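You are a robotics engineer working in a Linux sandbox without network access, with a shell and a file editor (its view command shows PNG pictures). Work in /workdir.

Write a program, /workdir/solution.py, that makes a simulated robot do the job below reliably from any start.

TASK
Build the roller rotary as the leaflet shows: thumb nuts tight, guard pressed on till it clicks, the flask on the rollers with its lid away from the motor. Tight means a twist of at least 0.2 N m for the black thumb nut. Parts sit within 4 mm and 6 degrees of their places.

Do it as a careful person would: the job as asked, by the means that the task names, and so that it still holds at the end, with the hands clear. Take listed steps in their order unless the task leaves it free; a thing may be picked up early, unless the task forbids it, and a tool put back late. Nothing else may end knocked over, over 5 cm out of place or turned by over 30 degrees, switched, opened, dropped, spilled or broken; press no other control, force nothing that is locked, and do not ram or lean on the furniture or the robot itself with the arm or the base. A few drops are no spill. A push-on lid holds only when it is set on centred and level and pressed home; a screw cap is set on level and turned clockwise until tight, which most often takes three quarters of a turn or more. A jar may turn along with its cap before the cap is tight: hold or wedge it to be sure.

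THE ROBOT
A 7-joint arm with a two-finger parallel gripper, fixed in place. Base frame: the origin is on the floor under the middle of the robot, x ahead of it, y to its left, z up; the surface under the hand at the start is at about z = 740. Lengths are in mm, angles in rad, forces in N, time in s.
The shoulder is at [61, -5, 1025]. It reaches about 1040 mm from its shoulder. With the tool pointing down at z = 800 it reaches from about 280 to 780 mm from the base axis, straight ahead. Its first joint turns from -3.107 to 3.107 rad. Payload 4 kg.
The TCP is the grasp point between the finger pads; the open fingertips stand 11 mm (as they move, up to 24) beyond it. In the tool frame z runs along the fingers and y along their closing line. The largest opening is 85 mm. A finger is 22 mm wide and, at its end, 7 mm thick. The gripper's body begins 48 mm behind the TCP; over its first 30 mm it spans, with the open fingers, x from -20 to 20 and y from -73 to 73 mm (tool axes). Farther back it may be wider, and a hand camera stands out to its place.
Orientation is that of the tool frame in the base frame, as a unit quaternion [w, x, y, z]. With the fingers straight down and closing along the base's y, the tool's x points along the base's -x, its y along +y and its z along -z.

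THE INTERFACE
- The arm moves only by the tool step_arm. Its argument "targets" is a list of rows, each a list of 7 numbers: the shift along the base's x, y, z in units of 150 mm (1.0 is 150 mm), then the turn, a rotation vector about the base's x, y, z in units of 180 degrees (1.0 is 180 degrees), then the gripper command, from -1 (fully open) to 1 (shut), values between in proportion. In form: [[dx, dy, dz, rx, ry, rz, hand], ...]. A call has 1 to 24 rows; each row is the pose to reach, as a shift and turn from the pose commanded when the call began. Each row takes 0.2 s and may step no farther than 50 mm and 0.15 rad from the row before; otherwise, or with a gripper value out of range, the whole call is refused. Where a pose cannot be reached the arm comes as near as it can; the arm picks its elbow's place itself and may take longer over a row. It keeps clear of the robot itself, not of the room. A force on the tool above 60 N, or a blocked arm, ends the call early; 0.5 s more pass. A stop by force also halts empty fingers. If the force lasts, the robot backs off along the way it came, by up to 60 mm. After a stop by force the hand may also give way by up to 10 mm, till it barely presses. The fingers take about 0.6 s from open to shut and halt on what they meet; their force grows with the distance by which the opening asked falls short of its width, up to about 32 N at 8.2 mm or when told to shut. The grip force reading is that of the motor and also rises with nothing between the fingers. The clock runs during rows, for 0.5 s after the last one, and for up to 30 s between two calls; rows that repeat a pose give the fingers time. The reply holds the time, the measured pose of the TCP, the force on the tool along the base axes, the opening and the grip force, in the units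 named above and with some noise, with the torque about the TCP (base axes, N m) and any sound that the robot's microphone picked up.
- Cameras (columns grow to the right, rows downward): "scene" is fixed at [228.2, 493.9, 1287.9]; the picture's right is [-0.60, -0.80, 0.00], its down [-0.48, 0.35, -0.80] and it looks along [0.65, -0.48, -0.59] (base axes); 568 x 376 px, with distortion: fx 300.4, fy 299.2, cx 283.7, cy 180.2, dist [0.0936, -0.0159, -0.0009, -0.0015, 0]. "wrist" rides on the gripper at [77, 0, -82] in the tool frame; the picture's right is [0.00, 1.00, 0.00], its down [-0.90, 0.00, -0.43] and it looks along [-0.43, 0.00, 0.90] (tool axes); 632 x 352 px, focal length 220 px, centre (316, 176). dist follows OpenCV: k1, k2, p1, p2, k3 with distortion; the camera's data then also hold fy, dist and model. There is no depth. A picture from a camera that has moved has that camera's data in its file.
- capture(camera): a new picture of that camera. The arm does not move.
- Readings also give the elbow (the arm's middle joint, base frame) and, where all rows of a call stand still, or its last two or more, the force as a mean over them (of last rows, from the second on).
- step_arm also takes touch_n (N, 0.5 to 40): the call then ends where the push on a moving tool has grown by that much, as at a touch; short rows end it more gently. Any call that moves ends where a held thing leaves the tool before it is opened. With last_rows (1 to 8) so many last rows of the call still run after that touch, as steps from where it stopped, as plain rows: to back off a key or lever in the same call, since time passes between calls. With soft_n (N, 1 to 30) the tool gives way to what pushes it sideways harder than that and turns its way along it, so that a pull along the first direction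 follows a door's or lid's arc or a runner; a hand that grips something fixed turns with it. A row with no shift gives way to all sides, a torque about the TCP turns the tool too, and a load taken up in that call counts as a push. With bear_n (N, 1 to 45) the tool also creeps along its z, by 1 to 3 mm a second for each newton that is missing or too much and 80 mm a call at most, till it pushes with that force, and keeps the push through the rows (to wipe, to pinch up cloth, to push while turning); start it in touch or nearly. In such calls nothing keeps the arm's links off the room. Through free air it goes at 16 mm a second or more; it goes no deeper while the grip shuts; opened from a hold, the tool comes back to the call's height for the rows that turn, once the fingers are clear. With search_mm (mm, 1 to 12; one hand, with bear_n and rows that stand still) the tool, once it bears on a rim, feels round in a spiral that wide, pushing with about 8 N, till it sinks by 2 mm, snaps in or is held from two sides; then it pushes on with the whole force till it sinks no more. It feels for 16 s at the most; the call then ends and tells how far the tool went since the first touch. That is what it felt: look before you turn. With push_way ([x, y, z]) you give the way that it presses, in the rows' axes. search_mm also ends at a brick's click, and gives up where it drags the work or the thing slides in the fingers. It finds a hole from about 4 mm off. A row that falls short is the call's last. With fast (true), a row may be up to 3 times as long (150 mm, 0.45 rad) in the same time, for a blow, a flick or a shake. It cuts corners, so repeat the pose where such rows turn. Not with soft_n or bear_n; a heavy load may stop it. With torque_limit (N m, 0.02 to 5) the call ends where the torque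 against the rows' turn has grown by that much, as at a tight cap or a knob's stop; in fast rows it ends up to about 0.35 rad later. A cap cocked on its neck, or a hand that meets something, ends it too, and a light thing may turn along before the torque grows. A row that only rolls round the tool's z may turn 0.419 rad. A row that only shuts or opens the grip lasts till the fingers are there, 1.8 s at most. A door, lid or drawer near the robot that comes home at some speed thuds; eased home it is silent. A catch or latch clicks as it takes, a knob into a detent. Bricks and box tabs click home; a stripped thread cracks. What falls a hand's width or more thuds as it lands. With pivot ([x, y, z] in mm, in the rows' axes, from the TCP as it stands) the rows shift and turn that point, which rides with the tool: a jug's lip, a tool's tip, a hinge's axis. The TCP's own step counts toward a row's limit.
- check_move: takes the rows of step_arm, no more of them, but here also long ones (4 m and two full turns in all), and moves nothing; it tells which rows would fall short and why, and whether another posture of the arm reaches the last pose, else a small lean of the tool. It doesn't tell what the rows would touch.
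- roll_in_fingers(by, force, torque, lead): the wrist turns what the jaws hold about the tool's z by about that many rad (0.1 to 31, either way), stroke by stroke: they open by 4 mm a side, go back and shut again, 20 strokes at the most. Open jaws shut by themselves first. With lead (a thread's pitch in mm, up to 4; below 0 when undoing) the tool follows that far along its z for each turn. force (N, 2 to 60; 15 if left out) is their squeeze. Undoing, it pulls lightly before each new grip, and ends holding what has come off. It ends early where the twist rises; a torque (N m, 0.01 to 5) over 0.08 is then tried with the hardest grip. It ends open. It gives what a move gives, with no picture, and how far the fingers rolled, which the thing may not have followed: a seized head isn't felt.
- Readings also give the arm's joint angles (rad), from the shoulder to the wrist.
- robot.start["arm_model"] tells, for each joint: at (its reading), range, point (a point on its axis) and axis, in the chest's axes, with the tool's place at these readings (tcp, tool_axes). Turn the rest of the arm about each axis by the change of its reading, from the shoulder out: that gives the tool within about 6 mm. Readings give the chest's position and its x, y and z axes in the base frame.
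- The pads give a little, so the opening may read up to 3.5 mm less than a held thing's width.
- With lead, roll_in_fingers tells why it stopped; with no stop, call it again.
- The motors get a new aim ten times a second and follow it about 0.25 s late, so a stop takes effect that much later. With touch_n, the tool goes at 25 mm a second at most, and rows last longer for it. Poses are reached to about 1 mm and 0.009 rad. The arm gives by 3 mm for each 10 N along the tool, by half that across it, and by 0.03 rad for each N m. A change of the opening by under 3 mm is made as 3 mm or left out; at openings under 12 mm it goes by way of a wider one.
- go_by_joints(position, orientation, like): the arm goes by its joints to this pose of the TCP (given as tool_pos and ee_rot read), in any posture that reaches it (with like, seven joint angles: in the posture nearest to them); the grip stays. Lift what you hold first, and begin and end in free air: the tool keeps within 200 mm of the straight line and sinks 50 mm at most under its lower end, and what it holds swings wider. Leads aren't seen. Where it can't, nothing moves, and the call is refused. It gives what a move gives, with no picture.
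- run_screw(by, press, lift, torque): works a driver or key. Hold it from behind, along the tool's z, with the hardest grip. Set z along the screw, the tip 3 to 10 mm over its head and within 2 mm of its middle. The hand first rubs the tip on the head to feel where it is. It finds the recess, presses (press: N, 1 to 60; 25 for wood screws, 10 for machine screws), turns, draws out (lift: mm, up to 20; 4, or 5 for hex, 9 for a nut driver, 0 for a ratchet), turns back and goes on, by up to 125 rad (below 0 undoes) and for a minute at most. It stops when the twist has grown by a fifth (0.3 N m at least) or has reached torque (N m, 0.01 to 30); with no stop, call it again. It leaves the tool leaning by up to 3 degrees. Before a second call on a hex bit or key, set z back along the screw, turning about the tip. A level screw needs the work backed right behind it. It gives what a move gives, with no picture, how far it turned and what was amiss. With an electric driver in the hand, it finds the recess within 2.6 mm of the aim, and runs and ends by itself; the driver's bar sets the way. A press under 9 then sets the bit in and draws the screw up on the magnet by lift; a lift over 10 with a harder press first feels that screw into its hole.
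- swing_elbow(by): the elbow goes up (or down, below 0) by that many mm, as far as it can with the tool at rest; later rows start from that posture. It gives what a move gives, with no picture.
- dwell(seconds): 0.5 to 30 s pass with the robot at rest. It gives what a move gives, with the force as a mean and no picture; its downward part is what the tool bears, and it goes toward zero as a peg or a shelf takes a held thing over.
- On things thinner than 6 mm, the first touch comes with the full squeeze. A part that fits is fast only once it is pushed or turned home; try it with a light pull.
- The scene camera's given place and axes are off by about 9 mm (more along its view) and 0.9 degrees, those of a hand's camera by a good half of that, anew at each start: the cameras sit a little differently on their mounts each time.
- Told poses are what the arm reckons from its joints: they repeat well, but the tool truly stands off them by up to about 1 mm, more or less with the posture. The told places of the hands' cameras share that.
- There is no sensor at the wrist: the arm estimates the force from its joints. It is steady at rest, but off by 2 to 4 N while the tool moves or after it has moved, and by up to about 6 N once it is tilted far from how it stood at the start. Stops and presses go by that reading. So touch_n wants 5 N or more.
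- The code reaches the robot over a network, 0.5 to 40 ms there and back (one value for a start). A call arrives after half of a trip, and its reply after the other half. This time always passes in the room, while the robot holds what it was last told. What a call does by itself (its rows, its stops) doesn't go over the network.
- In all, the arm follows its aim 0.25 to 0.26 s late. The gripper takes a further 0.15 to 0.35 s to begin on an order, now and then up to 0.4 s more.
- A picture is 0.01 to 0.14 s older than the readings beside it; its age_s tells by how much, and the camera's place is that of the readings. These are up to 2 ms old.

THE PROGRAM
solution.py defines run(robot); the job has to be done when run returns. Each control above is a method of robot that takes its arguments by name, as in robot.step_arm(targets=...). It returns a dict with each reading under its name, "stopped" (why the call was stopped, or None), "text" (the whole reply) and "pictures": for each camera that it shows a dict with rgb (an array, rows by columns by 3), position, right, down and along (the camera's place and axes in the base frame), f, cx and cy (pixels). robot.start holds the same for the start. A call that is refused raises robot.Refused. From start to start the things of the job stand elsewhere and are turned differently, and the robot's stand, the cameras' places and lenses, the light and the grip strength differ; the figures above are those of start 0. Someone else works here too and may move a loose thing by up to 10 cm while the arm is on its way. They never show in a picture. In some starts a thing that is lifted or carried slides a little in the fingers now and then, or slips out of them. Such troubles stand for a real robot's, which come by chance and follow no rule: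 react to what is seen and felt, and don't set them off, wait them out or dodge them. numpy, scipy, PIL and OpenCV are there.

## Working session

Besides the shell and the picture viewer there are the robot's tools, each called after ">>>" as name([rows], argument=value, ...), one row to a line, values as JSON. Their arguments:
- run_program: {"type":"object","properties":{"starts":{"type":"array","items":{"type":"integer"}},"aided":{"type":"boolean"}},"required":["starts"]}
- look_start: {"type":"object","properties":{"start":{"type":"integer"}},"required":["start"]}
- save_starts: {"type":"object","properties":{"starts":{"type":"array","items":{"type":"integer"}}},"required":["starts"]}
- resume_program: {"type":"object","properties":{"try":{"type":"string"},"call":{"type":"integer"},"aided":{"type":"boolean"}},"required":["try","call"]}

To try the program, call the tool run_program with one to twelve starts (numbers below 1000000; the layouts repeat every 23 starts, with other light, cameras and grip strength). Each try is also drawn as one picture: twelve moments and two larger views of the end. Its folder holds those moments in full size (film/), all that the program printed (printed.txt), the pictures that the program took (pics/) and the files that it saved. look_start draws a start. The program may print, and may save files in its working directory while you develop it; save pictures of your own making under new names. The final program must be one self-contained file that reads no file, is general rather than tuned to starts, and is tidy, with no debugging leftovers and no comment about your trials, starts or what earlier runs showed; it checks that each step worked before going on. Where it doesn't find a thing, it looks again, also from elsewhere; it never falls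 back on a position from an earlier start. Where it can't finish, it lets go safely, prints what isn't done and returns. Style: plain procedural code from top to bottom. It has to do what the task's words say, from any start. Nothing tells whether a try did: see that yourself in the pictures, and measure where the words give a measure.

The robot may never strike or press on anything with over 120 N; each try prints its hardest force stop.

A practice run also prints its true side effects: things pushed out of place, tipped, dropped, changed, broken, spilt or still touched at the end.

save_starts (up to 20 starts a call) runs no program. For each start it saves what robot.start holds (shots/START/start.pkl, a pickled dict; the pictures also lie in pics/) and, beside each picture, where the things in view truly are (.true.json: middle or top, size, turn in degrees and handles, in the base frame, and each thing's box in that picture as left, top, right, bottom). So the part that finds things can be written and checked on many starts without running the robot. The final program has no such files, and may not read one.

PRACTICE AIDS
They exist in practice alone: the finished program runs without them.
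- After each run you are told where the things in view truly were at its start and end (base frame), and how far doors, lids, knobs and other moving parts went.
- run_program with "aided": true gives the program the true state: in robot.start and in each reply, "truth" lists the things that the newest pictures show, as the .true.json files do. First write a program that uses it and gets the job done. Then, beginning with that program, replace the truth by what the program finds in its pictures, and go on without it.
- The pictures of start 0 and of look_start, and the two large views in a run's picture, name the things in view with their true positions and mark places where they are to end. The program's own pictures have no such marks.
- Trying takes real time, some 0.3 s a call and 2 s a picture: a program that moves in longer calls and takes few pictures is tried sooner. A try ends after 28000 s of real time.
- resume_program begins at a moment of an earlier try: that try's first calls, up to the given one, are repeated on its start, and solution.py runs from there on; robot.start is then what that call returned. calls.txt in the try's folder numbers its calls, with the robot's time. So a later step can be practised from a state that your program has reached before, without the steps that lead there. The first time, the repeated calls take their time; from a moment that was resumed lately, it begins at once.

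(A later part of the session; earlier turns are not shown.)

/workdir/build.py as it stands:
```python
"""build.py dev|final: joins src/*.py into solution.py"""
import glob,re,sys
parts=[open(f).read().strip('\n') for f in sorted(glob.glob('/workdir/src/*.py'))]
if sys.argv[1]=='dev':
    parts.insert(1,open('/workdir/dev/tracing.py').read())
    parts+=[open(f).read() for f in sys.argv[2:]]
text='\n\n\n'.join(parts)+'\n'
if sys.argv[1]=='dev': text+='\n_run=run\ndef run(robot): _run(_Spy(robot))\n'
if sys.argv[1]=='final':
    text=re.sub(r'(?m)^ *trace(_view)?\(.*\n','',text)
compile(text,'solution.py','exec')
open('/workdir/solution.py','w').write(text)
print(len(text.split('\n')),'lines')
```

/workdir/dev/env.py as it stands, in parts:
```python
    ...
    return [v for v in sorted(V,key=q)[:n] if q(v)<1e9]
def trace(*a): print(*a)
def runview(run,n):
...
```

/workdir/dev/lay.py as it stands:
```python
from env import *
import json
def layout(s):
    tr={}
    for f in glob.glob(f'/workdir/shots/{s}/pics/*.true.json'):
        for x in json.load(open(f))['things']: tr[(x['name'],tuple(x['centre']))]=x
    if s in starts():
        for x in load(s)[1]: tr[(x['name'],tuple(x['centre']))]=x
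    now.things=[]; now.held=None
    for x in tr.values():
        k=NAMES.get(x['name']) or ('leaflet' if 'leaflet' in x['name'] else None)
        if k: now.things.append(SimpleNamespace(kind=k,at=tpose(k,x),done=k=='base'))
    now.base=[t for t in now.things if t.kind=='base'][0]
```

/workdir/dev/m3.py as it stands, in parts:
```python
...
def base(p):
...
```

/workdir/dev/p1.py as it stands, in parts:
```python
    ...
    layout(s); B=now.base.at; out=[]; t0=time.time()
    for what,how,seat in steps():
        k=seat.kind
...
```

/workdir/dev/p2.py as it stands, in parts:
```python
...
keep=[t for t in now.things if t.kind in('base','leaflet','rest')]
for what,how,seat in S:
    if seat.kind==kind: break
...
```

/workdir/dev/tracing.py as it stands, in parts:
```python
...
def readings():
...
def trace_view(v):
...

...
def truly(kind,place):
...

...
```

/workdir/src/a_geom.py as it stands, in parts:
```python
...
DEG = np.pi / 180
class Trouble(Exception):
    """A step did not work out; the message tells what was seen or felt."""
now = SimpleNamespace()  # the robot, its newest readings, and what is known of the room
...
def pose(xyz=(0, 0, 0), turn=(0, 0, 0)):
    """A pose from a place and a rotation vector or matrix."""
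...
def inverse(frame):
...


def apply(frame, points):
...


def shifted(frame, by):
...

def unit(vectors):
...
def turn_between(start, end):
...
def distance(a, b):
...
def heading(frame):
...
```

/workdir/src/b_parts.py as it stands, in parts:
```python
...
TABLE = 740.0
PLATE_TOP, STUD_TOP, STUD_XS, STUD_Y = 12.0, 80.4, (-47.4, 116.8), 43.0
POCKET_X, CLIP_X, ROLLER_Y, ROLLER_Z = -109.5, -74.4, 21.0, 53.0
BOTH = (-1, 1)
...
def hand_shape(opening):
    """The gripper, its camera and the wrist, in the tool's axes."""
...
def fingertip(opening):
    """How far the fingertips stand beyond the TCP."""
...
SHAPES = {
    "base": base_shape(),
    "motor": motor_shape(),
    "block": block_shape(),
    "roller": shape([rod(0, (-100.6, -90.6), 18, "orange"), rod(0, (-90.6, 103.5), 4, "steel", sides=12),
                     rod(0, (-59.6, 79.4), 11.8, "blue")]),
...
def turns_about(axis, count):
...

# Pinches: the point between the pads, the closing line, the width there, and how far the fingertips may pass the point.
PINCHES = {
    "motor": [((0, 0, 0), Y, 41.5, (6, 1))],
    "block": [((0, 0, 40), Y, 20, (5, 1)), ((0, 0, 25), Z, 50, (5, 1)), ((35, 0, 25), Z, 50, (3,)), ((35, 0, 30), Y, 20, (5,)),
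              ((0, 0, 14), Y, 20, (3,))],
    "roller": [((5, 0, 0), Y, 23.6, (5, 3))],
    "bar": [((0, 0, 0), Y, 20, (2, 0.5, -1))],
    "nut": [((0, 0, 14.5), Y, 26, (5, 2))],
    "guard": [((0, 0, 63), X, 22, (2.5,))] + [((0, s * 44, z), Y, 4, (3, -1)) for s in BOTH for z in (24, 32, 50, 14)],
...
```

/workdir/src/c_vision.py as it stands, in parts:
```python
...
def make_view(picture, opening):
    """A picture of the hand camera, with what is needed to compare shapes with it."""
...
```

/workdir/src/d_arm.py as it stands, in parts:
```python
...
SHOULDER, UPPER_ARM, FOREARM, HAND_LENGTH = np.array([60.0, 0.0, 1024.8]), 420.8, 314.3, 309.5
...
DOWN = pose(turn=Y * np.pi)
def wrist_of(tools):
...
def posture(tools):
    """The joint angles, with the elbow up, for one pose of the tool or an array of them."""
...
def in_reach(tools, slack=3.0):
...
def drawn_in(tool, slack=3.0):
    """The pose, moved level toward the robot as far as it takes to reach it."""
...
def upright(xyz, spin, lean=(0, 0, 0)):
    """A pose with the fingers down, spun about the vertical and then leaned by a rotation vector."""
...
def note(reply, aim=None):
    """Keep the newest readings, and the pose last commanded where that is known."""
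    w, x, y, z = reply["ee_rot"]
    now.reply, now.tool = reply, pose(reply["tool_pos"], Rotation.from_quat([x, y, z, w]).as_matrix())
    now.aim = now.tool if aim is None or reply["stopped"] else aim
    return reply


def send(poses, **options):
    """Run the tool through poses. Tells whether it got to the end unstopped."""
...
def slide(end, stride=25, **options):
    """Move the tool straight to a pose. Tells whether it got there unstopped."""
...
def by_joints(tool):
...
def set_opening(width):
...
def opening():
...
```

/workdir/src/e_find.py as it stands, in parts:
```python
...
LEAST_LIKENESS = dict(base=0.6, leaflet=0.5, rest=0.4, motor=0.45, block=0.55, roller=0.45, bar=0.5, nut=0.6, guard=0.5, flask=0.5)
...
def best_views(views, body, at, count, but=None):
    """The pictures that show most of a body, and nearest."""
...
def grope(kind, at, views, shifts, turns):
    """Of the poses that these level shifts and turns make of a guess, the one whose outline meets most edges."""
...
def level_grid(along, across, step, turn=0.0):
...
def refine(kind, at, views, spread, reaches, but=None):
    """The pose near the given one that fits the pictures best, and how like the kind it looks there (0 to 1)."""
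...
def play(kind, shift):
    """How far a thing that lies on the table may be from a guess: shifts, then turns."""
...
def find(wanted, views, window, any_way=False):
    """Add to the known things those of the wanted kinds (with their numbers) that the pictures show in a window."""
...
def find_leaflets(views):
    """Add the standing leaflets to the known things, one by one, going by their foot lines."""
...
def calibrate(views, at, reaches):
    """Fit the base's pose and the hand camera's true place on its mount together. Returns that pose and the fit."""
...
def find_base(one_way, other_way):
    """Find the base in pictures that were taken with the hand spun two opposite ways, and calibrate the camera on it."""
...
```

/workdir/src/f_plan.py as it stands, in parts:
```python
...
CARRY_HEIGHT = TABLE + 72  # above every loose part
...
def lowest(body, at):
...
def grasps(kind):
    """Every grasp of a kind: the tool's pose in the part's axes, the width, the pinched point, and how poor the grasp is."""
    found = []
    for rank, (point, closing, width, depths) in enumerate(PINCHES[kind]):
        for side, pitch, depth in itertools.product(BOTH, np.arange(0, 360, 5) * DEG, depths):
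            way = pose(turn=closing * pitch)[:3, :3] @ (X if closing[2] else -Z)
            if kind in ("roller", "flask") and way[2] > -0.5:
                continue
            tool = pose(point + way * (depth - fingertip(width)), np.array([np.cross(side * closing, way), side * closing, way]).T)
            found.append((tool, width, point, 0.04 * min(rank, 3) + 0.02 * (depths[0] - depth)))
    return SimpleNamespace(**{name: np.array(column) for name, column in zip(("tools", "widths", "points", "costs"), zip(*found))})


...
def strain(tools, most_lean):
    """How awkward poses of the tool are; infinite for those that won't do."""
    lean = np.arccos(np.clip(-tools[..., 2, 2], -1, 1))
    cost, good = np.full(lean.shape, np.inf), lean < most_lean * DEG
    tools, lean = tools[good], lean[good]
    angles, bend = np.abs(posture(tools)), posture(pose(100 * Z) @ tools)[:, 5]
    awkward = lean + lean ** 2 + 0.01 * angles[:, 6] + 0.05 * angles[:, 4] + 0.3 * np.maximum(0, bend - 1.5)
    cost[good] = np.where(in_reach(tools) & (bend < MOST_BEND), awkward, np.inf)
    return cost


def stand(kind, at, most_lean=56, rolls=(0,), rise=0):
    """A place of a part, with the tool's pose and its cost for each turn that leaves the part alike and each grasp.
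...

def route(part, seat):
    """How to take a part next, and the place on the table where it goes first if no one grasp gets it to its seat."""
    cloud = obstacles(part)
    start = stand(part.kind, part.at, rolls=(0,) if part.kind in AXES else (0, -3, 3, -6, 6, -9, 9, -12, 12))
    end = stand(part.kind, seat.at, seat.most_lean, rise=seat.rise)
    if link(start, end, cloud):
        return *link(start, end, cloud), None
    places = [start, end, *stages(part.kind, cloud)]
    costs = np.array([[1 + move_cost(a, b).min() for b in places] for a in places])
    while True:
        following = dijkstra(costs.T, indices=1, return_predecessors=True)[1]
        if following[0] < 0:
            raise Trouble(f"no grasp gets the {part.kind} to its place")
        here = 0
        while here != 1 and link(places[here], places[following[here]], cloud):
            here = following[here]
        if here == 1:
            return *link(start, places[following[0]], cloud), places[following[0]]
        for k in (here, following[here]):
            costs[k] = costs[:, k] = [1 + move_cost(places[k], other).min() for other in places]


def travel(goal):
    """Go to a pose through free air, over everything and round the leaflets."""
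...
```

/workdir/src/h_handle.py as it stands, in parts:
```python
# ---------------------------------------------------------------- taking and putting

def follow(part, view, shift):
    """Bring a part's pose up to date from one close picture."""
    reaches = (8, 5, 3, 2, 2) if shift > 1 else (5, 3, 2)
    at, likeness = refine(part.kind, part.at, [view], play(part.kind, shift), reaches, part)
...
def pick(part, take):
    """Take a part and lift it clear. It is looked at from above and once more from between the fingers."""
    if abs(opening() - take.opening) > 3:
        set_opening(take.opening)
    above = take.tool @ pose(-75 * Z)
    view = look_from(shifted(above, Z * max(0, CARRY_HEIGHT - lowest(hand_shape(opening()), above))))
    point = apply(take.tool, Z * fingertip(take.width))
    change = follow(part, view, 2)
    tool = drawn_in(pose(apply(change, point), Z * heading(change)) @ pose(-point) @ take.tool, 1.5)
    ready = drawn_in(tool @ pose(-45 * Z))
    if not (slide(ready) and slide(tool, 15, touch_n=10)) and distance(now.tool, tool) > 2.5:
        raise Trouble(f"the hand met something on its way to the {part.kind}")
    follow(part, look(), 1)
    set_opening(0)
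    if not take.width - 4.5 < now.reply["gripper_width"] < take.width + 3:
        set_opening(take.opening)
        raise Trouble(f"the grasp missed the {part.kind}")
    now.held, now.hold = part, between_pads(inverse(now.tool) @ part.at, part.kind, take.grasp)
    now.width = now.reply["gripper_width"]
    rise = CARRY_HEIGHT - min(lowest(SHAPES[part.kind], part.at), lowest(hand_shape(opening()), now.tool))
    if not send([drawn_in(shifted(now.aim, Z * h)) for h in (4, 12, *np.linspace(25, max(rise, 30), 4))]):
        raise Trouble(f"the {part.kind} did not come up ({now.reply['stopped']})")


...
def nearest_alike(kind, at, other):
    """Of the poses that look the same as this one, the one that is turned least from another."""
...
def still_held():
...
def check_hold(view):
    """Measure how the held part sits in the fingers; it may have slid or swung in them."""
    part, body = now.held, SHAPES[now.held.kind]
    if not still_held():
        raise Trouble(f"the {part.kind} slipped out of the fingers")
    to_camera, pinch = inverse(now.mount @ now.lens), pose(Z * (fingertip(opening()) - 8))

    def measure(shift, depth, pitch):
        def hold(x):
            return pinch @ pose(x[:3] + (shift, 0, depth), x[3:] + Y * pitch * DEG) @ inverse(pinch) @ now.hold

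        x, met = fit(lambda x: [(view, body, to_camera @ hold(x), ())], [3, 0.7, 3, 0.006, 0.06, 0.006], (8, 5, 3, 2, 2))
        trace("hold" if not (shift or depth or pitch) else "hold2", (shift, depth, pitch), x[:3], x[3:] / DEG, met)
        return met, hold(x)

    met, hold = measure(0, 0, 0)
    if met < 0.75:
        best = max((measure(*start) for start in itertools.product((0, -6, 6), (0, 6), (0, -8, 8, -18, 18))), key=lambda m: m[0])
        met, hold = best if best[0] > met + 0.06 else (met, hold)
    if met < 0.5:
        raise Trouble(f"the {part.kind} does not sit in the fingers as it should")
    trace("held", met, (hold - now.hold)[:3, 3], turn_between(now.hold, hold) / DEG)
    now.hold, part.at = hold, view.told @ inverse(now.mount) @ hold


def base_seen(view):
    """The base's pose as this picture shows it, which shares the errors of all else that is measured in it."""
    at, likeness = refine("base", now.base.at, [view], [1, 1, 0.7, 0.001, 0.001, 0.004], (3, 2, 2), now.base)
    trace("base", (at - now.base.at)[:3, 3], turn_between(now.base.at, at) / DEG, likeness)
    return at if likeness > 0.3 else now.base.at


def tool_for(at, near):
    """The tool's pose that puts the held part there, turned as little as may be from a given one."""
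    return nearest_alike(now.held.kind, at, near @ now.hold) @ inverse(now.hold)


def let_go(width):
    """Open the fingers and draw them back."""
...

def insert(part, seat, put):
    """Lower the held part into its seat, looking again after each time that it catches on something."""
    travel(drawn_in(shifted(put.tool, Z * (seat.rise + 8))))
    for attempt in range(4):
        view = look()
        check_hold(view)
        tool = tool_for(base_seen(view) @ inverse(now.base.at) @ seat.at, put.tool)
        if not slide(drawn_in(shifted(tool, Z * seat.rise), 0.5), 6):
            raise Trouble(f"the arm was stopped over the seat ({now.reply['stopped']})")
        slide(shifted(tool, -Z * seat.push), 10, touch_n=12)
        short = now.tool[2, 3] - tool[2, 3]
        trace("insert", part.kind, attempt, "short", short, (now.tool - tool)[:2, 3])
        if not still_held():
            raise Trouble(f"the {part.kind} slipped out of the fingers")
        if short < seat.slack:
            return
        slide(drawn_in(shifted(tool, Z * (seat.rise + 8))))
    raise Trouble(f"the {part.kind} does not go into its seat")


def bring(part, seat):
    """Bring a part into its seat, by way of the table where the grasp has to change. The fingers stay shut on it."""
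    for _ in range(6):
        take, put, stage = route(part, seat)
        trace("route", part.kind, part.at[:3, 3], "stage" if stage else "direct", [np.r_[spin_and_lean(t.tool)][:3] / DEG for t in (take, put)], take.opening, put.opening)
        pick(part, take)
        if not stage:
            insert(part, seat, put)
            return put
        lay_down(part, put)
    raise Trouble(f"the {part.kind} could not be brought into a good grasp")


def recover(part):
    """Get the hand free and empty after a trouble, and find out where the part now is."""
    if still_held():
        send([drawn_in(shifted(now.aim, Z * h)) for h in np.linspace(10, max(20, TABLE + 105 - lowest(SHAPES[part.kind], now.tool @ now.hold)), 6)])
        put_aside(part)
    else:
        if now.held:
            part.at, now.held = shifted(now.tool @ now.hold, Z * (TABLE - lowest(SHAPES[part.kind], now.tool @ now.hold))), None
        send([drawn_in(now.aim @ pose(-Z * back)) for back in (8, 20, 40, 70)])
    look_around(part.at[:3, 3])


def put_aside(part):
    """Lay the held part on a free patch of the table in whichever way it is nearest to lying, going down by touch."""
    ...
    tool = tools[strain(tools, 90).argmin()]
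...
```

```bash
cd /workdir && python - <<'EOF'
import re
def sub(f,a,b,n=1):
    s=open(f).read(); assert s.count(a)>=1,(f,a); open(f,'w').write(s.replace(a,b) if n==0 else s.replace(a,b,n))

# parts: grasps may be set off sideways
sub('src/b_parts.py','''# Pinches: the point between the pads, the closing line, the width there, and how far the fingertips may pass the point.
''','''# Pinches: the point between the pads, the closing line, the width there, how far the fingertips may pass the point,
# and, where given, how far the point lies off the middle of the pads.
''')
sub('src/b_parts.py','''    "nut": [((0, 0, 14.5), Y, 26, (5, 2))],''','''    "nut": [((0, 0, 14.5), Y, 26, (5, 2))] + [((0, 0, 13), Y, 26, (3,), s * 7) for s in BOTH],''')
sub('src/f_plan.py','for rank, (point, closing, width, depths) in enumerate(PINCHES[kind]):','for rank, (point, closing, width, depths, *aside) in enumerate(PINCHES[kind]):')
sub('src/f_plan.py','''            tool = pose(point + way * (depth - fingertip(width)), np.array([np.cross(side * closing, way), side * closing, way]).T)
''','''            axes = np.array([np.cross(side * closing, way), side * closing, way]).T
            tool = pose(point + axes @ (sum(aside), 0, depth - fingertip(width)), axes)
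''')
sub('src/f_plan.py','''    awkward = lean + lean ** 2 + 0.01 * angles[:, 6] + 0.05 * angles[:, 4] + 0.3 * np.maximum(0, bend - 1.5)
''','''    stretch = np.maximum(0, np.linalg.norm(wrist_of(tools), axis=1) - 712)
    awkward = lean + lean ** 2 + 0.01 * angles[:, 6] + 0.05 * angles[:, 4] + 0.3 * np.maximum(0, bend - 1.5) + 0.004 * stretch
''')
sub('src/f_plan.py','''def route(part, seat):''','''def seat_pose(seat, height):
    """The pose of a part at a height over its seat. A nut at the edge of the arm's reach leans as little as it must."""
    at = now.base.at @ seat.place @ pose(Z * height)
    if seat.kind != "nut":
        return at
    tip = apply(now.base.at, (*seat.place[:2, 3], STUD_TOP))
    leans = [pose(tip, np.cross(unit((tip - SHOULDER) * (1, 1, 0)), Z) * lean) @ pose(-tip) for lean in np.arange(0, 4, 0.25) * DEG]
    return next((lean for lean in leans if in_reach(lean @ pose(tip + 40 * Z) @ DOWN, 4)), leans[-1]) @ at


def route(part, seat):''')
sub('src/f_plan.py','end = stand(part.kind, seat.at, seat.most_lean, rise=seat.rise)','end = stand(part.kind, seat_pose(seat, seat.drop), seat.most_lean, rise=seat.rise)')

sub('src/d_arm.py','''    now.aim = now.tool if aim is None or reply["stopped"] else aim
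''','''    now.aim = now.tool if aim is None or reply["stopped"] else aim
    now.heard += reply.get("heard") or ""
''')
EOF
cat > src/g_look.py <<'EOF'
# ---------------------------------------------------------------- looking

COUNTS = dict(motor=1, block=2, roller=2, bar=2, nut=4, guard=1, flask=1, rest=1)
WHOLE_TABLE = (280, 1000, -620, 700)


def look():
    reply = note(now.robot.capture(camera="wrist"), now.aim)
    view = make_view(reply["pictures"]["wrist"], opening())
    trace_view(view)
    return view


def look_from(tool):
    travel(drawn_in(tool))
    return look()


def views_round(place):
    """Pictures of a place from two sides."""
    tools = [upright((np.clip(place[0], 420, 620), place[1], 990), spin * DEG) @ pose(20 * X) for spin in (90, 270)]
    return [look_from(tool) for tool in sorted(tools, key=lambda t: abs(posture(t)[6] - now.reply["joint angles"][6]))]


def missing():
    counts = {kind: count - sum(t.kind == kind for t in now.things) for kind, count in COUNTS.items()}
    return {kind: count for kind, count in counts.items() if count}


def find_missing(views, window, any_way=False):
    """Find the parts that aren't known: first those with clear edges, then the others in what is left of the pictures."""
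    for vague in (False, True):
        find({kind: count for kind, count in missing().items() if (kind in ("flask", "rest")) == vague}, views, window, any_way)


def scan_table(shift=0):
    """Pictures of the whole table: one row of them going left, and one coming back with the hand spun round."""
    rows = ((90, [(500, -480), (570, -260), (590, -40), (590, 180), (550, 400)]),
            (270, [(470, 530), (520, 320), (500, 100), (500, -120), (500, -340)]))
    return [[look_from(upright((x - shift / 2, y + shift, 1000), spin * DEG)) for x, y in row] for spin, row in rows]


def survey():
    """Find the base, calibrate the camera on it, and find everything else."""
    by_joints(upright((480, -150, 1030), 90 * DEG))
    for shift in (0, 90, -70):
        there, back = scan_table(shift)
        at = find_base(there, back)
        if at is not None:
            break
    else:
        raise Trouble("the base was not found")
    now.base = SimpleNamespace(kind="base", at=at, done=True)
    now.things.append(now.base)
    find_leaflets(there + back)
    find_missing(there + back, WHOLE_TABLE)
    close = [look_from(upright((*at[:2, 3], 915), spin * DEG) @ pose(-25 * X)) for spin in (270, 180, 90)]
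    now.base.at, now.lens, _ = calibrate(there + back + close, at, (4, 3, 2, 2))
    trace("survey", now.lens[:3, 3], [(t.kind, t.at[:3, 3].round().tolist()) for t in now.things], missing())
    search_table(COUNTS)


def move_base(at):
    """Take the base, and all that sits on it, to stand at this pose."""
    change = pose((*at[:2, 3], TABLE), Z * heading(at)) @ inverse(now.base.at)
    for thing in now.things:
        if thing.done:
            thing.at = change @ thing.at


def follow_base(views, shift, turn):
    """Bring the pose of the base, which may have slid and turned so far, up to date. Tells whether it was seen."""
    before = now.base.at

    def settle(guess):
        move_base(guess)
        return refine("base", guess, views, [1.5, 1.5, 0.7, 0.001, 0.001, 0.006], (4, 3, 2, 2), now.base)

    at, likeness = settle(before)
    if likeness < 0.6:
        other = settle(grope("base", before, views, level_grid(shift, shift, 2), np.arange(-turn, turn + 1) * DEG))
        at, likeness = other if other[1] > likeness + 0.08 else (at, likeness)
    trace("base", (at - before)[:3, 3], turn_between(before, at)[2] / DEG, likeness)
    move_base(at if likeness > 0.3 else before)
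    return likeness > 0.3


def check_base(view):
    """Measure the base in a close picture, so that it shares the errors of all else that is measured in it."""
    if not follow_base([view], 24, 6):
        send([drawn_in(shifted(now.aim, Z * height)) for height in (20, 50)])
        found = follow_base(views_round(now.base.at[:3, 3]), 110, 30)
        raise Trouble("the base has moved" if found else "the base is not to be seen")


def take_stock(views, window):
    """Bring the loose things in a window up to date: follow those that are still about there, and find the others anew."""
    for thing in [t for t in now.things if not t.done and t.kind in COUNTS]:
        near = best_views(views, SHAPES[thing.kind], thing.at, 3, thing)
        if near and window[0] < thing.at[0, 3] < window[1] and window[2] < thing.at[1, 3] < window[3]:
            thing.at, likeness = refine(thing.kind, thing.at, near, play(thing.kind, 3), (5, 3, 2, 2), thing)
            if likeness < LEAST_LIKENESS[thing.kind]:
                forget(thing)
    find_missing(views, window, any_way=True)
    trace("stock", [(t.kind, t.at[:3, 3].round().tolist()) for t in now.things if not t.done and t.kind != "leaflet"], missing())


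def forget(thing):
    now.things = [t for t in now.things if t is not thing]


def window_round(place):
    return max(place[0] - 220, WHOLE_TABLE[0]), place[0] + 220, place[1] - 220, place[1] + 220


def search_table(kinds):
    """Look over the whole table again, from other places, while things of these kinds are missing."""
    for shift in (60, -60):
        if any(kind in kinds for kind in missing()):
            set_opening(85)
            take_stock(sum(scan_table(shift), []), WHOLE_TABLE)


def loose_part(kind):
    """The nearest loose part of a kind."""
    search_table([kind])
    parts = [t for t in now.things if t.kind == kind and not t.done]
    if not parts:
        raise Trouble(f"no loose {kind} was found")
    return min(parts, key=lambda t: distance(t.at, now.tool))
EOF
python - <<'EOF'
s=open('/workdir/src/h_handle.py').read()
def sub(a,b):
    global s
    assert a in s,a
    s=s.replace(a,b,1)
sub('''    rise = CARRY_HEIGHT - min(lowest(SHAPES[part.kind], part.at), lowest(hand_shape(opening()), now.tool))
    if not send([drawn_in(shifted(now.aim, Z * h)) for h in (4, 12, *np.linspace(25, max(rise, 30), 4))]):
        raise Trouble(f"the {part.kind} did not come up ({now.reply['stopped']})")
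''','''    lift()


def lift():
    """Raise the held part straight up till it is clear of the loose parts, and of the rotary where it is over that."""
    part, body, at = now.held, SHAPES[now.held.kind], now.tool @ now.hold
    built = np.vstack([apply(t.at, SHAPES[t.kind].cloud) for t in now.things if t.done])
    under = built[np.linalg.norm(built[:, :2] - at[:2, 3], axis=1) < body.radius]
    rise = max(CARRY_HEIGHT, under[:, 2].max(initial=0) + 8) - min(lowest(body, at), lowest(hand_shape(opening()), now.tool))
    if not send([drawn_in(shifted(now.aim, Z * h)) for h in (4, 12, *np.linspace(25, max(rise, 30), 4))]):
        raise Trouble(f"the {part.kind} did not come up ({now.reply['stopped']})")
''')
sub('''    to_camera, pinch = inverse(now.mount @ now.lens), pose(Z * (fingertip(opening()) - 8))
''','''    to_camera, pinch = inverse(now.mount @ now.lens), pose(Z * (fingertip(opening()) - 8))
    dim = part.kind == "nut"  # black between black fingers: its tilt and depth hardly show
    spread = [2, 0.5, 0.5, 0.004, 0.004, 0.004] if dim else [3, 0.7, 3, 0.006, 0.06, 0.006]
''')
sub('''[3, 0.7, 3, 0.006, 0.06, 0.006], (8, 5, 3, 2, 2))
        trace("hold" if not (shift or depth or pitch) else "hold2", (shift, depth, pitch), x[:3], x[3:] / DEG, met)
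''','''spread, (8, 5, 3, 2, 2))
''')
sub('''    if met < 0.75:
        best = max((measure(*start) for start in itertools.product((0, -6, 6), (0, 6), (0, -8, 8, -18, 18))), key=lambda m: m[0])
''','''    if met < (0.55 if dim else 0.75):
        starts = itertools.product((0, -6, 6), (0, 3, 6), (0,) if dim else (0, -8, 8, -18, 18))
        best = max((measure(*start) for start in starts), key=lambda m: m[0])
''')
a=s.index('def base_seen'); b=s.index('def tool_for'); s=s[:a]+s[b:]
a=s.index('def insert'); b=s.index('def bring')
s=s[:a]+'''def insert(part, seat, put):
    """Lower the held part into its seat. Where it catches on something, look again and try a little to one side."""
    travel(drawn_in(shifted(put.tool, Z * (seat.rise + 8))))
    for aside in ((0, 0), (0.8, 0), (-1.5, 0), (2.2, 0), (0, 1.5), (0, -1.5)):
        view = look()
        check_hold(view)
        check_base(view)
        tool = tool_for(seat_pose(seat, seat.drop), put.tool) @ pose((*aside, 0))
        if not in_reach(shifted(tool, Z * seat.rise), -1):
            raise Trouble(f"the {part.kind} can't be brought to its seat as it is held")
        if not slide(shifted(tool, Z * seat.rise), 6):
            raise Trouble(f"the arm was stopped over the seat ({now.reply['stopped']})")
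        slide(shifted(tool, -Z * seat.push), 10, touch_n=12)
        short = now.tool[2, 3] - tool[2, 3]
        trace("insert", part.kind, aside, "short", short, (now.tool - tool)[:2, 3], truly(part.kind, seat.place))
        if not still_held():
            raise Trouble(f"the {part.kind} slipped out of the fingers")
        if short < seat.slack and (part.kind != "nut" or short > -seat.slack and catch_thread()):
            return
        slide(drawn_in(shifted(tool, Z * (seat.rise + 8))))
    raise Trouble(f"the {part.kind} does not go into its seat")


def catch_thread():
    """Press the held nut on the stud's tip and turn it on. Tells whether it then withstands a light pull."""
    pressed = shifted(now.tool @ now.hold, -3 * Z)
    turning = [pressed @ pose(turn=-Z * angle) @ inverse(now.hold) for angle in np.linspace(0, FIRST_TWIST, 7)]
    send(turning)
    level = now.tool[2, 3]
    slide(shifted(now.aim, Z * (level + 2.5 - now.aim[2, 3])))
    trace("pull", now.tool[2, 3] - level, readings())
    if now.tool[2, 3] < level + 1.5 and still_held():
        slide(shifted(now.aim, -2.5 * Z))
        return True
    send([shifted(tool, 6 * Z) for tool in turning[::-1]])
    return False


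'''+s[b:]
a=s.index('def recover'); b=s.index('def put_aside')
s=s[:a]+'''def free_hand():
    """Get the hand empty and clear of everything, after a trouble."""
    if still_held():
        lift()
        put_aside(now.held)
    else:
        if now.held:
            at = now.tool @ now.hold
            now.held.at, now.held = shifted(at, Z * (TABLE - lowest(SHAPES[now.held.kind], at))), None
        send([drawn_in(now.aim @ pose(-Z * back)) for back in (8, 20, 40, 70)])
    set_opening(85)


'''+s[b:]
s=s.replace('''# ---------------------------------------------------------------- taking and putting
''','''# ---------------------------------------------------------------- taking and putting

FIRST_TWIST = 2.4  # rad that a nut is turned before the fingers first open

''')
open('/workdir/src/h_handle.py','w').write(s)
EOF
cat > src/i_job.py <<'EOF'
# ---------------------------------------------------------------- the job

NUT_TORQUE, NUT_PITCH = 0.4, 1.25  # N m, twice what counts as tight; mm a turn
MOST_PRESS = 52  # N on the guard
TRIES = 8  # for one step


def step(what, kind, place, rise, most_lean=16, drop=0.0, push=2.0, slack=2.5, finish=None):
    """One step of the leaflet: where on the base a part belongs, how it is brought there, and what is then done to it.

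    It comes straight down over rise, with the tool leaning by most_lean at most, to drop over its place. The hand aims
    deeper than that by push; if it stops higher by more than slack, the part has caught on something.
    """
    return SimpleNamespace(what=what, kind=kind, place=place, rise=rise, most_lean=most_lean, drop=drop, push=push, slack=slack,
                           finish=finish, part=None)


def steps():
    """The leaflet's steps in their order."""
    across = Z * 90 * DEG
    return [
        step("the motor in its pocket", "motor", pose((POCKET_X, 0, PLATE_TOP + 21)), 16),
        *(step("a bearing block on its studs", "block", pose((x, 0, PLATE_TOP), across), 74) for x in STUD_XS),
        *(step("a roller in its notches", "roller", pose((24.7, side * ROLLER_Y, ROLLER_Z)), 22) for side in BOTH),
        *(step("a keeper bar on its studs", "bar", pose((x, 0, 67), across), 21, drop=3, push=0) for x in STUD_XS),
        *(step("a thumb nut tight", "nut", pose((x, side * STUD_Y, 72)), 8, 4.5, drop=8, push=6, slack=3.5, finish=tighten)
          for x in STUD_XS for side in BOTH),
        step("the guard clicked on", "guard", pose((CLIP_X, 0, PLATE_TOP)), 76, 10, drop=3, slack=2, finish=press_home),
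        step("the flask on the rollers", "flask", pose((34.8, 0, ROLLER_Z + 32.7)), 20, 45),
    ]


def is_seated(part, seat, views):
    """Whether the pictures show a part in its seat."""
    goal, middle = now.base.at @ seat.place, SHAPES[part.kind].corners.mean(0)
    at, likeness = refine(part.kind, goal, views, [2, 2, 2, 0.03, 0.03, 0.03], (6, 4, 3, 2, 2), part)
    off, turned = np.linalg.norm(apply(at, middle) - apply(goal, middle)), np.linalg.norm(turn_between(goal, at))
    trace("seated", part.kind, apply(inverse(goal) @ at, middle) - middle, turned / DEG, likeness, truly(part.kind, seat.place))
    return likeness > 0.42 and off < 3.8 and turned < 4.5 * DEG


def mark_done(part, seat):
    part.at, part.done = now.base.at @ seat.place, True


def check_seated(part, seat):
    view = look()
    check_base(view)
    if not is_seated(part, seat, [view]):
        part.done = False
        raise Trouble(f"the {part.kind} is not seen in its seat")
    mark_done(part, seat)


def set_in(part, seat):
    """Put a part in its seat; a nut, on the first turn of its thread."""
    put = bring(part, seat)
    if part.kind == "nut":
        mark_done(part, seat)
        now.held, seat.turned = None, FIRST_TWIST
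    else:
        let_go(put.opening)
        check_seated(part, seat)


def tighten(part, seat):
    """Run a nut down its stud and tighten it. The fingers are centred on it anew between the rounds of strokes."""
    hold = inverse(pose(Z * (10 + fingertip(26))) @ DOWN)
    set_opening(38)
    for _ in range(7):
        height = max(0, seat.drop - seat.turned * NUT_PITCH / (2 * np.pi))
        tool = nearest_alike("nut", seat_pose(seat, height), now.tool @ hold) @ inverse(hold)
        if distance(now.tool, tool) > 20:
            travel(drawn_in(shifted(tool, 35 * Z)))
        trace("centre", (tool - now.tool)[:3, 3])
        slide(tool, 8)
        note(now.robot.roll_in_fingers(by=31, force=20, torque=NUT_TORQUE, lead=NUT_PITCH))
        seat.turned += now.reply["fingers rolled"]
        trace("roll", seat.turned, now.reply["strokes"], readings())
        stop = now.reply["stopped"] or ""
        if "nothing" in stop:
            part.done = False
            raise Trouble("the nut came off its stud")
        if "torque asked for" in stop:
            break
    else:
        raise Trouble("the nut did not come tight")
    let_go(46)
    view = look()
    check_base(view)
    if not is_seated(part, seat, [view]) and seat.turned * NUT_PITCH / (2 * np.pi) < seat.drop - 2:
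        raise Trouble("the nut stuck before it was down")


def press_home(part, seat):
    """Press on the guard's roof with the shut fingers, a little harder each time, till it clicks."""
    if "snap" not in now.heard:
        set_opening(0)
        roof = now.base.at @ seat.place @ pose(Z * (66 + fingertip(0)))
        tool = min((roof @ turn @ DOWN for turn in turns_about(Z, 4)), key=lambda t: np.linalg.norm(turn_between(now.tool, t)))
        travel(shifted(tool, 25 * Z))
        slide(shifted(tool, -5 * Z), 3, touch_n=6)
        while "snap" not in now.heard and np.linalg.norm(now.reply["force"]) < MOST_PRESS and now.aim[2, 3] > tool[2, 3] - 36:
            if not slide(shifted(now.aim, -2 * Z)):
                break
            trace("press", now.tool[2, 3] - tool[2, 3], readings())
        slide(shifted(tool, 50 * Z))
        set_opening(85)
        check_seated(part, seat)
    if "snap" not in now.heard:
        raise Trouble("the guard did not click")


def recover(part, seat):
    """After a trouble: free the hand and find out where the part now is."""
    free_hand()
    place = part.at[:3, 3]
    views = views_round(place)
    if part.kind != "nut" and not part.done and distance(part.at, now.base.at @ seat.place) < 80:
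        if follow_base(views, 24, 6) and is_seated(part, seat, views):
            mark_done(part, seat)
    take_stock(views, window_round(place))


def do_step(seat):
    now.heard = ""
    for attempt in range(TRIES):
        try:
            if attempt and seat.part:
                recover(seat.part, seat)
            if not (seat.part and seat.part.done):
                seat.part = loose_part(seat.kind)
                set_in(seat.part, seat)
            if seat.finish:
                seat.finish(seat.part, seat)
            return
        except (Trouble, now.robot.Refused) as trouble:
            trace("TROUBLE", trouble)
            print(f"Trouble with {seat.what}: {trouble}.")
    raise Trouble(f"{seat.what} was tried {TRIES} times")


def inspect(seats):
    """Look the rotary over from two sides. Gives the steps whose parts are not seen in their seats."""
    set_opening(85)
    views = views_round(now.base.at[:3, 3])
    follow_base(views, 110, 30)
    return [seat for seat in seats if not is_seated(seat.part, seat, views)]


def begin(robot):
    now.robot, now.grip, now.held, now.heard = robot, -1.0, None, ""
    now.lens, now.calibrated, now.mounts, now.things = pose(), False, [], []
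    note(robot.start)


def run(robot):
    begin(robot)
    seats = steps()
    left = list(seats)
    try:
        survey()
        while left:
            do_step(left[0])
            left.pop(0)
        left = inspect(seats)
    except (Trouble, robot.Refused) as trouble:
        print(f"Stopped: {trouble}.")
        free_hand()
    print(f"Not done: {'; '.join(seat.what for seat in left)}." if left else "The rotary is built.")
EOF
python build.py dev && cd dev && sed -i 's/for what,how,seat in steps():/for seat in steps():/; s/for what,how,seat in S:/for seat in S:/' p1.py p2.py && sed -i 's/^def trace(\*a): print(\*a)/LOUD=[0]\ndef trace(*a):\n    if LOUD[0]: print(*a)\ndef truly(*a): return ""/' env.py && sed -i 's/now.tool=d\[.tool.\]$/now.tool=d["tool"]; now.heard=""/' env.py && echo "now.heard=''" >> env.py && (timeout 500 python p1.py | cut -c1-150 & timeout 500 python p2.py nut 1 6; wait)
```

```text
1558 lines
nut [0. 0. 1.] 0/0s 0/0s 0/0s 0/0s 0/0s 0/0s
nut [-0. -0. -1.] FAIL0[471. -10.]2s FAIL0[ 469. -238.]1s FAIL0[ 572. -269.]1s FAIL0[367.  20.]1s FAIL0[377.  99.]1s FAIL0[ 605. -168.]1s
nut [1. 0. 0.] 1/1s 2/2s 2/2s 2/2s 1/1s 2/2s
0 3.9 roller(0>0!) roller(5>0!) nut(0>4) nut(0>4) nut(0>4) nut(0>4) guard(45>45!) flask(32>20)
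1 3.7 roller(0>0!) roller(0>0!) nut(0>4) nut(0>4) nut(0>4) nut(0>4) guard(35>55) flask(16>15)
2 3.6 motor(0>0!) roller(5>0!) bar(5>5) nut(5>1) nut(0>4) nut(0>4) nut(0>4) guard(35>55)
3 6.6 roller(0>0!) roller(0>0!) nut(0>4) nut(0>4) nut(0>4) nut(0>4) guard(0>0)(45>45!)
4 3.8 roller(7>5!) nut(0>4) nut(0>4) nut(5>3) nut(0>4) guard(35>55)(5>5) flask(40>5!)
5 6.5 roller(0>0!) roller(0>0!) nut(0>4) nut(0>4) nut(0>4) nut(0>4) guard(0>0)(45>45!)
6 6.4 block(8>5) bar(9>0) nut(0>4) nut(0>4) nut(0>4) nut(0>4) guard(0>0)(35>55)
7 3.5 roller(0>0!) bar(5>5) nut(0>4) nut(0>4) nut(0>4) nut(0>4) guard(36>55) flask(25>5)
8 3.7 roller(0>0!) roller(0>0!) bar(10>5) nut(0>4) nut(0>4) nut(0>4) nut(0>4) guard(36>55) flask(5>0)
9 3.8 roller(0>0!) nut(0>4) nut(0>4) nut(0>4) nut(0>4) guard(35>55)
10 6.7 roller(0>0!) roller(0>0!) bar(3>0) nut(0>4) nut(0>4) nut(0>4) nut(0>4) guard(8>5)(45>45) flask(11>11)
11 3.8 roller(0>0!) roller(0>0!) nut(0>4) nut(0>4) nut(0>4) nut(0>4) guard(45>45) flask(10>0)
12 3.9 block(5>5) roller(5>0!) nut(0>4) nut(5>1) nut(0>4) nut(0>4) guard(40>50) flask(5>0)
13 4.9 roller(0>0!) nut(10>10)(0>4) nut(0>4) nut(0>4) nut(0>4) guard(45>45) flask(27>10)
14 4.9 bar(10>10) nut(0>4) nut(10>10)(0>4) nut(0>4) nut(0>4) guard(45>45)(5>5) flask(20>0)
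15 5.0 roller(10>0) nut(0>4) nut(0>4) nut(10>10)(0>4) nut(0>4) guard(45>45)(5>5) flask(5>5!)
16 3.8 nut(0>4) nut(0>4) nut(0>4) nut(0>4) guard(36>55)
17 3.8 motor(0>0!) roller(5>0) nut(0>4) nut(0>4) nut(0>4) nut(0>4) guard(35>55) flask(14>10)
18 3.9 roller(0>0!) roller(0>0!) nut(0>4) nut(0>4) nut(0>4) nut(0>4) guard(45>45)
19 3.9 block(12>0) roller(0>0!) roller(0>0!) nut(0>4) nut(0>4) nut(0>4) nut(0>4) guard(45>45!) flask(10>0)
20 3.9 roller(5>0!) nut(0>4) nut(5>1) nut(0>4) nut(0>4) guard(35>55) flask(35>5!)
21 8.1 roller(5>0) nut(0>4) nut(0>4) nut(0>4) nut(10>10)(0>4) guard(6>0)(45>45)
22 3.9 roller(10>0) nut(0>4) nut(0>4) nut(0>4) nut(0>4) guard(45>45!) flask(18>10)
```

```bash
cd /workdir && python - <<'EOF'
def sub(f,a,b):
    s=open(f).read(); assert a in s,(f,a); open(f,'w').write(s.replace(a,b,1))
sub('src/b_parts.py','((0, 0, 13), Y, 26, (3,), s * 7)','((0, 0, 13), Y, 26, (1,), s * 5)')
sub('src/f_plan.py','''    return next((lean for lean in leans if in_reach(lean @ pose(tip + 40 * Z) @ DOWN, 4)), leans[-1]) @ at
''','''    spans = np.linalg.norm(wrist_of(np.array(leans) @ pose(tip + 40 * Z) @ DOWN), axis=1)
    return leans[np.maximum(spans, UPPER_ARM + FOREARM - 5).argmin()] @ at
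''')
EOF
cd dev && (timeout 500 python p1.py | sed 's/roller([^)]*)//g; s/guard.*//; s/  */ /g' | grep nut | cut -c1-150 & timeout 500 python p2.py nut 1 8; wait)
```

```text
nut [0. 0. 1.] 0/0s 0/0s 0/0s 0/0s 0/0s 0/0s 0/0s 0/0s
nut [-0. -0. -1.] 2/2s 3/3s 3/3s 2/2s 3/4s 2/2s 2/2s 2/2s
nut [1. 0. 0.] 2/2s 2/2s 1/1s 2/2s 1/1s 2/2s 1/1s 2/2s
4 5.4 nut(0>2) nut(5>5) 
10 7.1 bar(3>0) nut(0>2) 
13 5.0 nut(10>10) 
14 5.0 bar(10>10) nut(10>10) 
15 5.1 nut(15>15) 
21 8.1 nut(10>10) 
```

```bash
cd /workdir && python build.py dev && (python -m pyflakes solution.py 2>&1 | head -20)
```

```text
1559 lines
python3.13: No module named pyflakes
```

>>> run_program(starts=[130], aided=true)

```text
start 130: the program crashed; ended at 14 s after 3 calls; force stops 0; side effects: none; picture: runs/015_start130/film.png
truly, at the start (base frame, mm): rotary base middle [708.0, 160.0, 780.0], turned -90.0 degrees; drive motor middle [512.0, 13.0, 761.0], turned 54.0 degrees; bearing block middle [618.0, -92.0, 765.0], turned 73.0 degrees; keeper bar middle [707.0, -167.0, 745.0], turned -131.0 degrees; bearing block middle [659.0, -293.0, 765.0], turned -58.0 degrees; keeper bar middle [779.0, -59.0, 745.0], turned -42.0 degrees; blue roller middle [655.0, 464.0, 765.0], turned -88.0 degrees; blue roller middle [518.0, 507.0, 755.0], turned -96.0 degrees; steel flask middle [747.0, 350.0, 767.0], turned -170.0 degrees; black thumb nut middle [458.0, 200.0, 750.0], turned -122.0 degrees; black thumb nut middle [546.0, -73.0, 750.0], turned -101.0 degrees; black thumb nut middle [803.0, 278.0, 750.0], turned 36.0 degrees; black thumb nut middle [546.0, 102.0, 750.0], turned -64.0 degrees; wheel guard middle [378.0, -21.0, 751.0], turned 83.0 degrees
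truly, at the end (base frame, mm): rotary base middle [708.0, 160.0, 780.0], turned -90.0 degrees; drive motor middle [512.0, 13.0, 761.0], turned 54.0 degrees; bearing block middle [618.0, -92.0, 765.0], turned 73.0 degrees; keeper bar middle [707.0, -167.0, 745.0], turned -131.0 degrees; bearing block middle [659.0, -293.0, 765.0], turned -58.0 degrees; keeper bar middle [779.0, -59.0, 745.0], turned -42.0 degrees; steel flask middle [747.0, 350.0, 767.0], turned -170.0 degrees; black thumb nut middle [458.0, 200.0, 750.0], turned -122.0 degrees; black thumb nut middle [546.0, -73.0, 750.0], turned -101.0 degrees; black thumb nut middle [546.0, 102.0, 750.0], turned -64.0 degrees; wheel guard middle [378.0, -21.0, 751.0], turned 83.0 degrees; brown gift box left lid wing middle [622.0, -509.0, 741.0], turned to 0.0 degrees (shut 90.0, open 0.0); brown gift box left back ear middle [611.0, -610.0, 741.0], turned to 0.0 degrees (shut 90.0, open 0.0); brown gift box lid middle [723.0, -512.0, 741.0], turned to 0.0 degrees (shut 90.0, open 0.0); brown gift box lid flap middle [723.0, -420.0, 741.0], turned to 0.0 degrees (shut 90.0, open 0.0); brown gift box back wall middle [723.0, -609.0, 741.0], turned to -0.0 degrees (shut 90.0, open 0.0)
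truly, parts that move: brown gift box left lid wing turns from 90 (shut) to 0 (open) degrees: 0 at the start, 0 to 0 on the way, 0 at the end; brown gift box lid turns from 90 (shut) to 0 (open) degrees: 0 at the start, 0 to 0 on the way, 0 at the end; brown gift box left back ear turns from 90 (shut) to 0 (open) degrees: 0 at the start, 0 to 0 on the way, 0 at the end; brown gift box lid flap turns from 90 (shut) to 0 (open) degrees: 0 at the start, 0 to 0 on the way, 0 at the end; brown gift box back wall turns from 90 (shut) to 0 (open) degrees: -0 at the start, -0 to -0 on the way, -0 at the end
Traceback (most recent call last):
  File "solution.py", line 1558, in run
    def run(robot): _run(_Spy(robot))
                    ~~~~^^^^^^^^^^^^^
  File "solution.py", line 1547, in run
    survey()
    ~~~~~~^^
  File "solution.py", line 1100, in survey
    there, back = scan_table(shift)
                  ~~~~~~~~~~^^^^^^^
  File "solution.py", line 1093, in scan_table
    return [[look_from(upright((x - shift / 2, y + shift, 1000), spin * DEG)) for x, y in row] for spin, row in rows]
             ~~~~~~~~~^^^^^^^^^^^^^^^^^^^^^^^^^^^^^^^^^^^^^^^^^^^^^^^^^^^^^^^
  File "solution.py", line 1069, in look_from
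    return look()
  File "solution.py", line 1061, in look
    reply = note(now.robot.capture(camera="wrist"), now.aim)
  File "solution.py", line 571, in note
    w, x, y, z = reply["ee_rot"]
                 ~~~~~^^^^^^^^^^
KeyError: 'ee_rot'
```

```bash
cd /workdir && python - <<'EOF'
def sub(f,a,b):
    s=open(f).read(); assert a in s,(f,a); open(f,'w').write(s.replace(a,b,1))
sub('src/g_look.py','''    reply = note(now.robot.capture(camera="wrist"), now.aim)
''','''    reply = now.robot.capture(camera="wrist")
    now.heard += reply.get("heard") or ""
''')
EOF
python build.py dev; cat > dev/lint.py <<'EOF'
"""undefined or unused names in solution.py"""
import ast,builtins,symtable
src=open('/workdir/solution.py').read(); top=symtable.symtable(src,'s','exec')
defined={s.get_name() for s in top.get_symbols() if s.is_assigned() or s.is_imported() or s.is_namespace()}|set(dir(builtins)); used=set()
def walk(t):
    for s in t.get_symbols():
        if s.is_referenced() and (s.is_global() or t is top):
            used.add(s.get_name())
            if s.get_name() not in defined: print('undefined',s.get_name(),'in',t.get_name())
    for c in t.get_children(): walk(c)
walk(top)
print('unused globals',sorted(n for n in defined-used-set(dir(builtins))))
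for f in ast.walk(ast.parse(src)):
    if isinstance(f,ast.FunctionDef):
        st={n.id for n in ast.walk(f) if isinstance(n,ast.Name) and isinstance(n.ctx,ast.Store)}|{a.arg for a in f.args.args}
        ld={n.id for n in ast.walk(f) if isinstance(n,ast.Name) and isinstance(n.ctx,ast.Load)}
        if st-ld-{'_'}: print('unused in',f.name,st-ld-{'_'})
print('longest line',max(map(len,src.split('\n'))), 'over 130:',[i+1 for i,l in enumerate(src.split('\n')) if len(l)>130])
EOF
python dev/lint.py
```

```text
1560 lines
unused globals []
longest line 182 over 130: [188, 192, 195, 201, 282, 538, 638, 786, 902, 974, 999, 1351]
```

>>> run_program(starts=[130], aided=true)

```text
start 130: the program ran to its end; ended at 1178 s after 294 calls; force stops 0; side effects: none; picture: runs/016_start130/film.png
truly, at the start (base frame, mm): rotary base middle [708.0, 160.0, 780.0], turned -90.0 degrees; drive motor middle [512.0, 13.0, 761.0], turned 54.0 degrees; bearing block middle [618.0, -92.0, 765.0], turned 73.0 degrees; keeper bar middle [707.0, -167.0, 745.0], turned -131.0 degrees; bearing block middle [659.0, -293.0, 765.0], turned -58.0 degrees; keeper bar middle [779.0, -59.0, 745.0], turned -42.0 degrees; blue roller middle [655.0, 464.0, 765.0], turned -88.0 degrees; blue roller middle [518.0, 507.0, 755.0], turned -96.0 degrees; steel flask middle [747.0, 350.0, 767.0], turned -170.0 degrees; black thumb nut middle [458.0, 200.0, 750.0], turned -122.0 degrees; black thumb nut middle [546.0, -73.0, 750.0], turned -101.0 degrees; black thumb nut middle [803.0, 278.0, 750.0], turned 36.0 degrees; black thumb nut middle [546.0, 102.0, 750.0], turned -64.0 degrees; wheel guard middle [378.0, -21.0, 751.0], turned 83.0 degrees
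truly, at the end (base frame, mm): rotary base middle [708.0, 160.0, 780.0], turned -90.0 degrees; drive motor middle [708.0, 258.0, 773.0], turned -90.0 degrees; bearing block middle [708.0, 208.0, 777.0], turned 0.0 degrees; keeper bar middle [708.0, 43.0, 807.0], turned -180.0 degrees; bearing block middle [708.0, 43.0, 777.0], turned 0.0 degrees; keeper bar middle [708.0, 208.0, 807.0], turned 0.0 degrees; blue roller middle [688.0, 134.0, 793.0], turned -90.0 degrees; blue roller middle [729.0, 135.0, 793.0], turned -90.0 degrees; steel flask middle [747.0, 350.0, 767.0], turned -170.0 degrees; black thumb nut middle [665.0, 43.0, 822.0], turned -166.0 degrees; black thumb nut middle [751.0, 44.0, 822.0], turned -106.0 degrees; black thumb nut middle [751.0, 208.0, 822.0], turned 15.0 degrees; black thumb nut middle [665.0, 207.0, 822.0], turned -82.0 degrees; wheel guard middle [378.0, -21.0, 751.0], turned 83.0 degrees
truly, parts that move: brown gift box left lid wing turns from 90 (shut) to 0 (open) degrees: 0 at the start, 0 to 0 on the way, 0 at the end; brown gift box lid turns from 90 (shut) to 0 (open) degrees: 0 at the start, 0 to 0 on the way, 0 at the end; brown gift box left back ear turns from 90 (shut) to 0 (open) degrees: 0 at the start, 0 to 0 on the way, 0 at the end; brown gift box lid flap turns from 90 (shut) to 0 (open) degrees: 0 at the start, 0 to 0 on the way, 0 at the end
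Trouble with the guard clicked on: no grasp gets the guard to its place.
Trouble with the guard clicked on: no grasp gets the guard to its place.
Trouble with the guard clicked on: no grasp gets the guard to its place.
Trouble with the guard clicked on: no grasp gets the guard to its place.
Trouble with the guard clicked on: no grasp gets the guard to its place.
Trouble with the guard clicked on: no grasp gets the guard to its place.
Trouble with the guard clicked on: no grasp gets the guard to its place.
Trouble with the guard clicked on: no grasp gets the guard to its place.
Stopped: the guard clicked on was tried 8 times.
Not done: the guard clicked on; the flask on the rollers.
```

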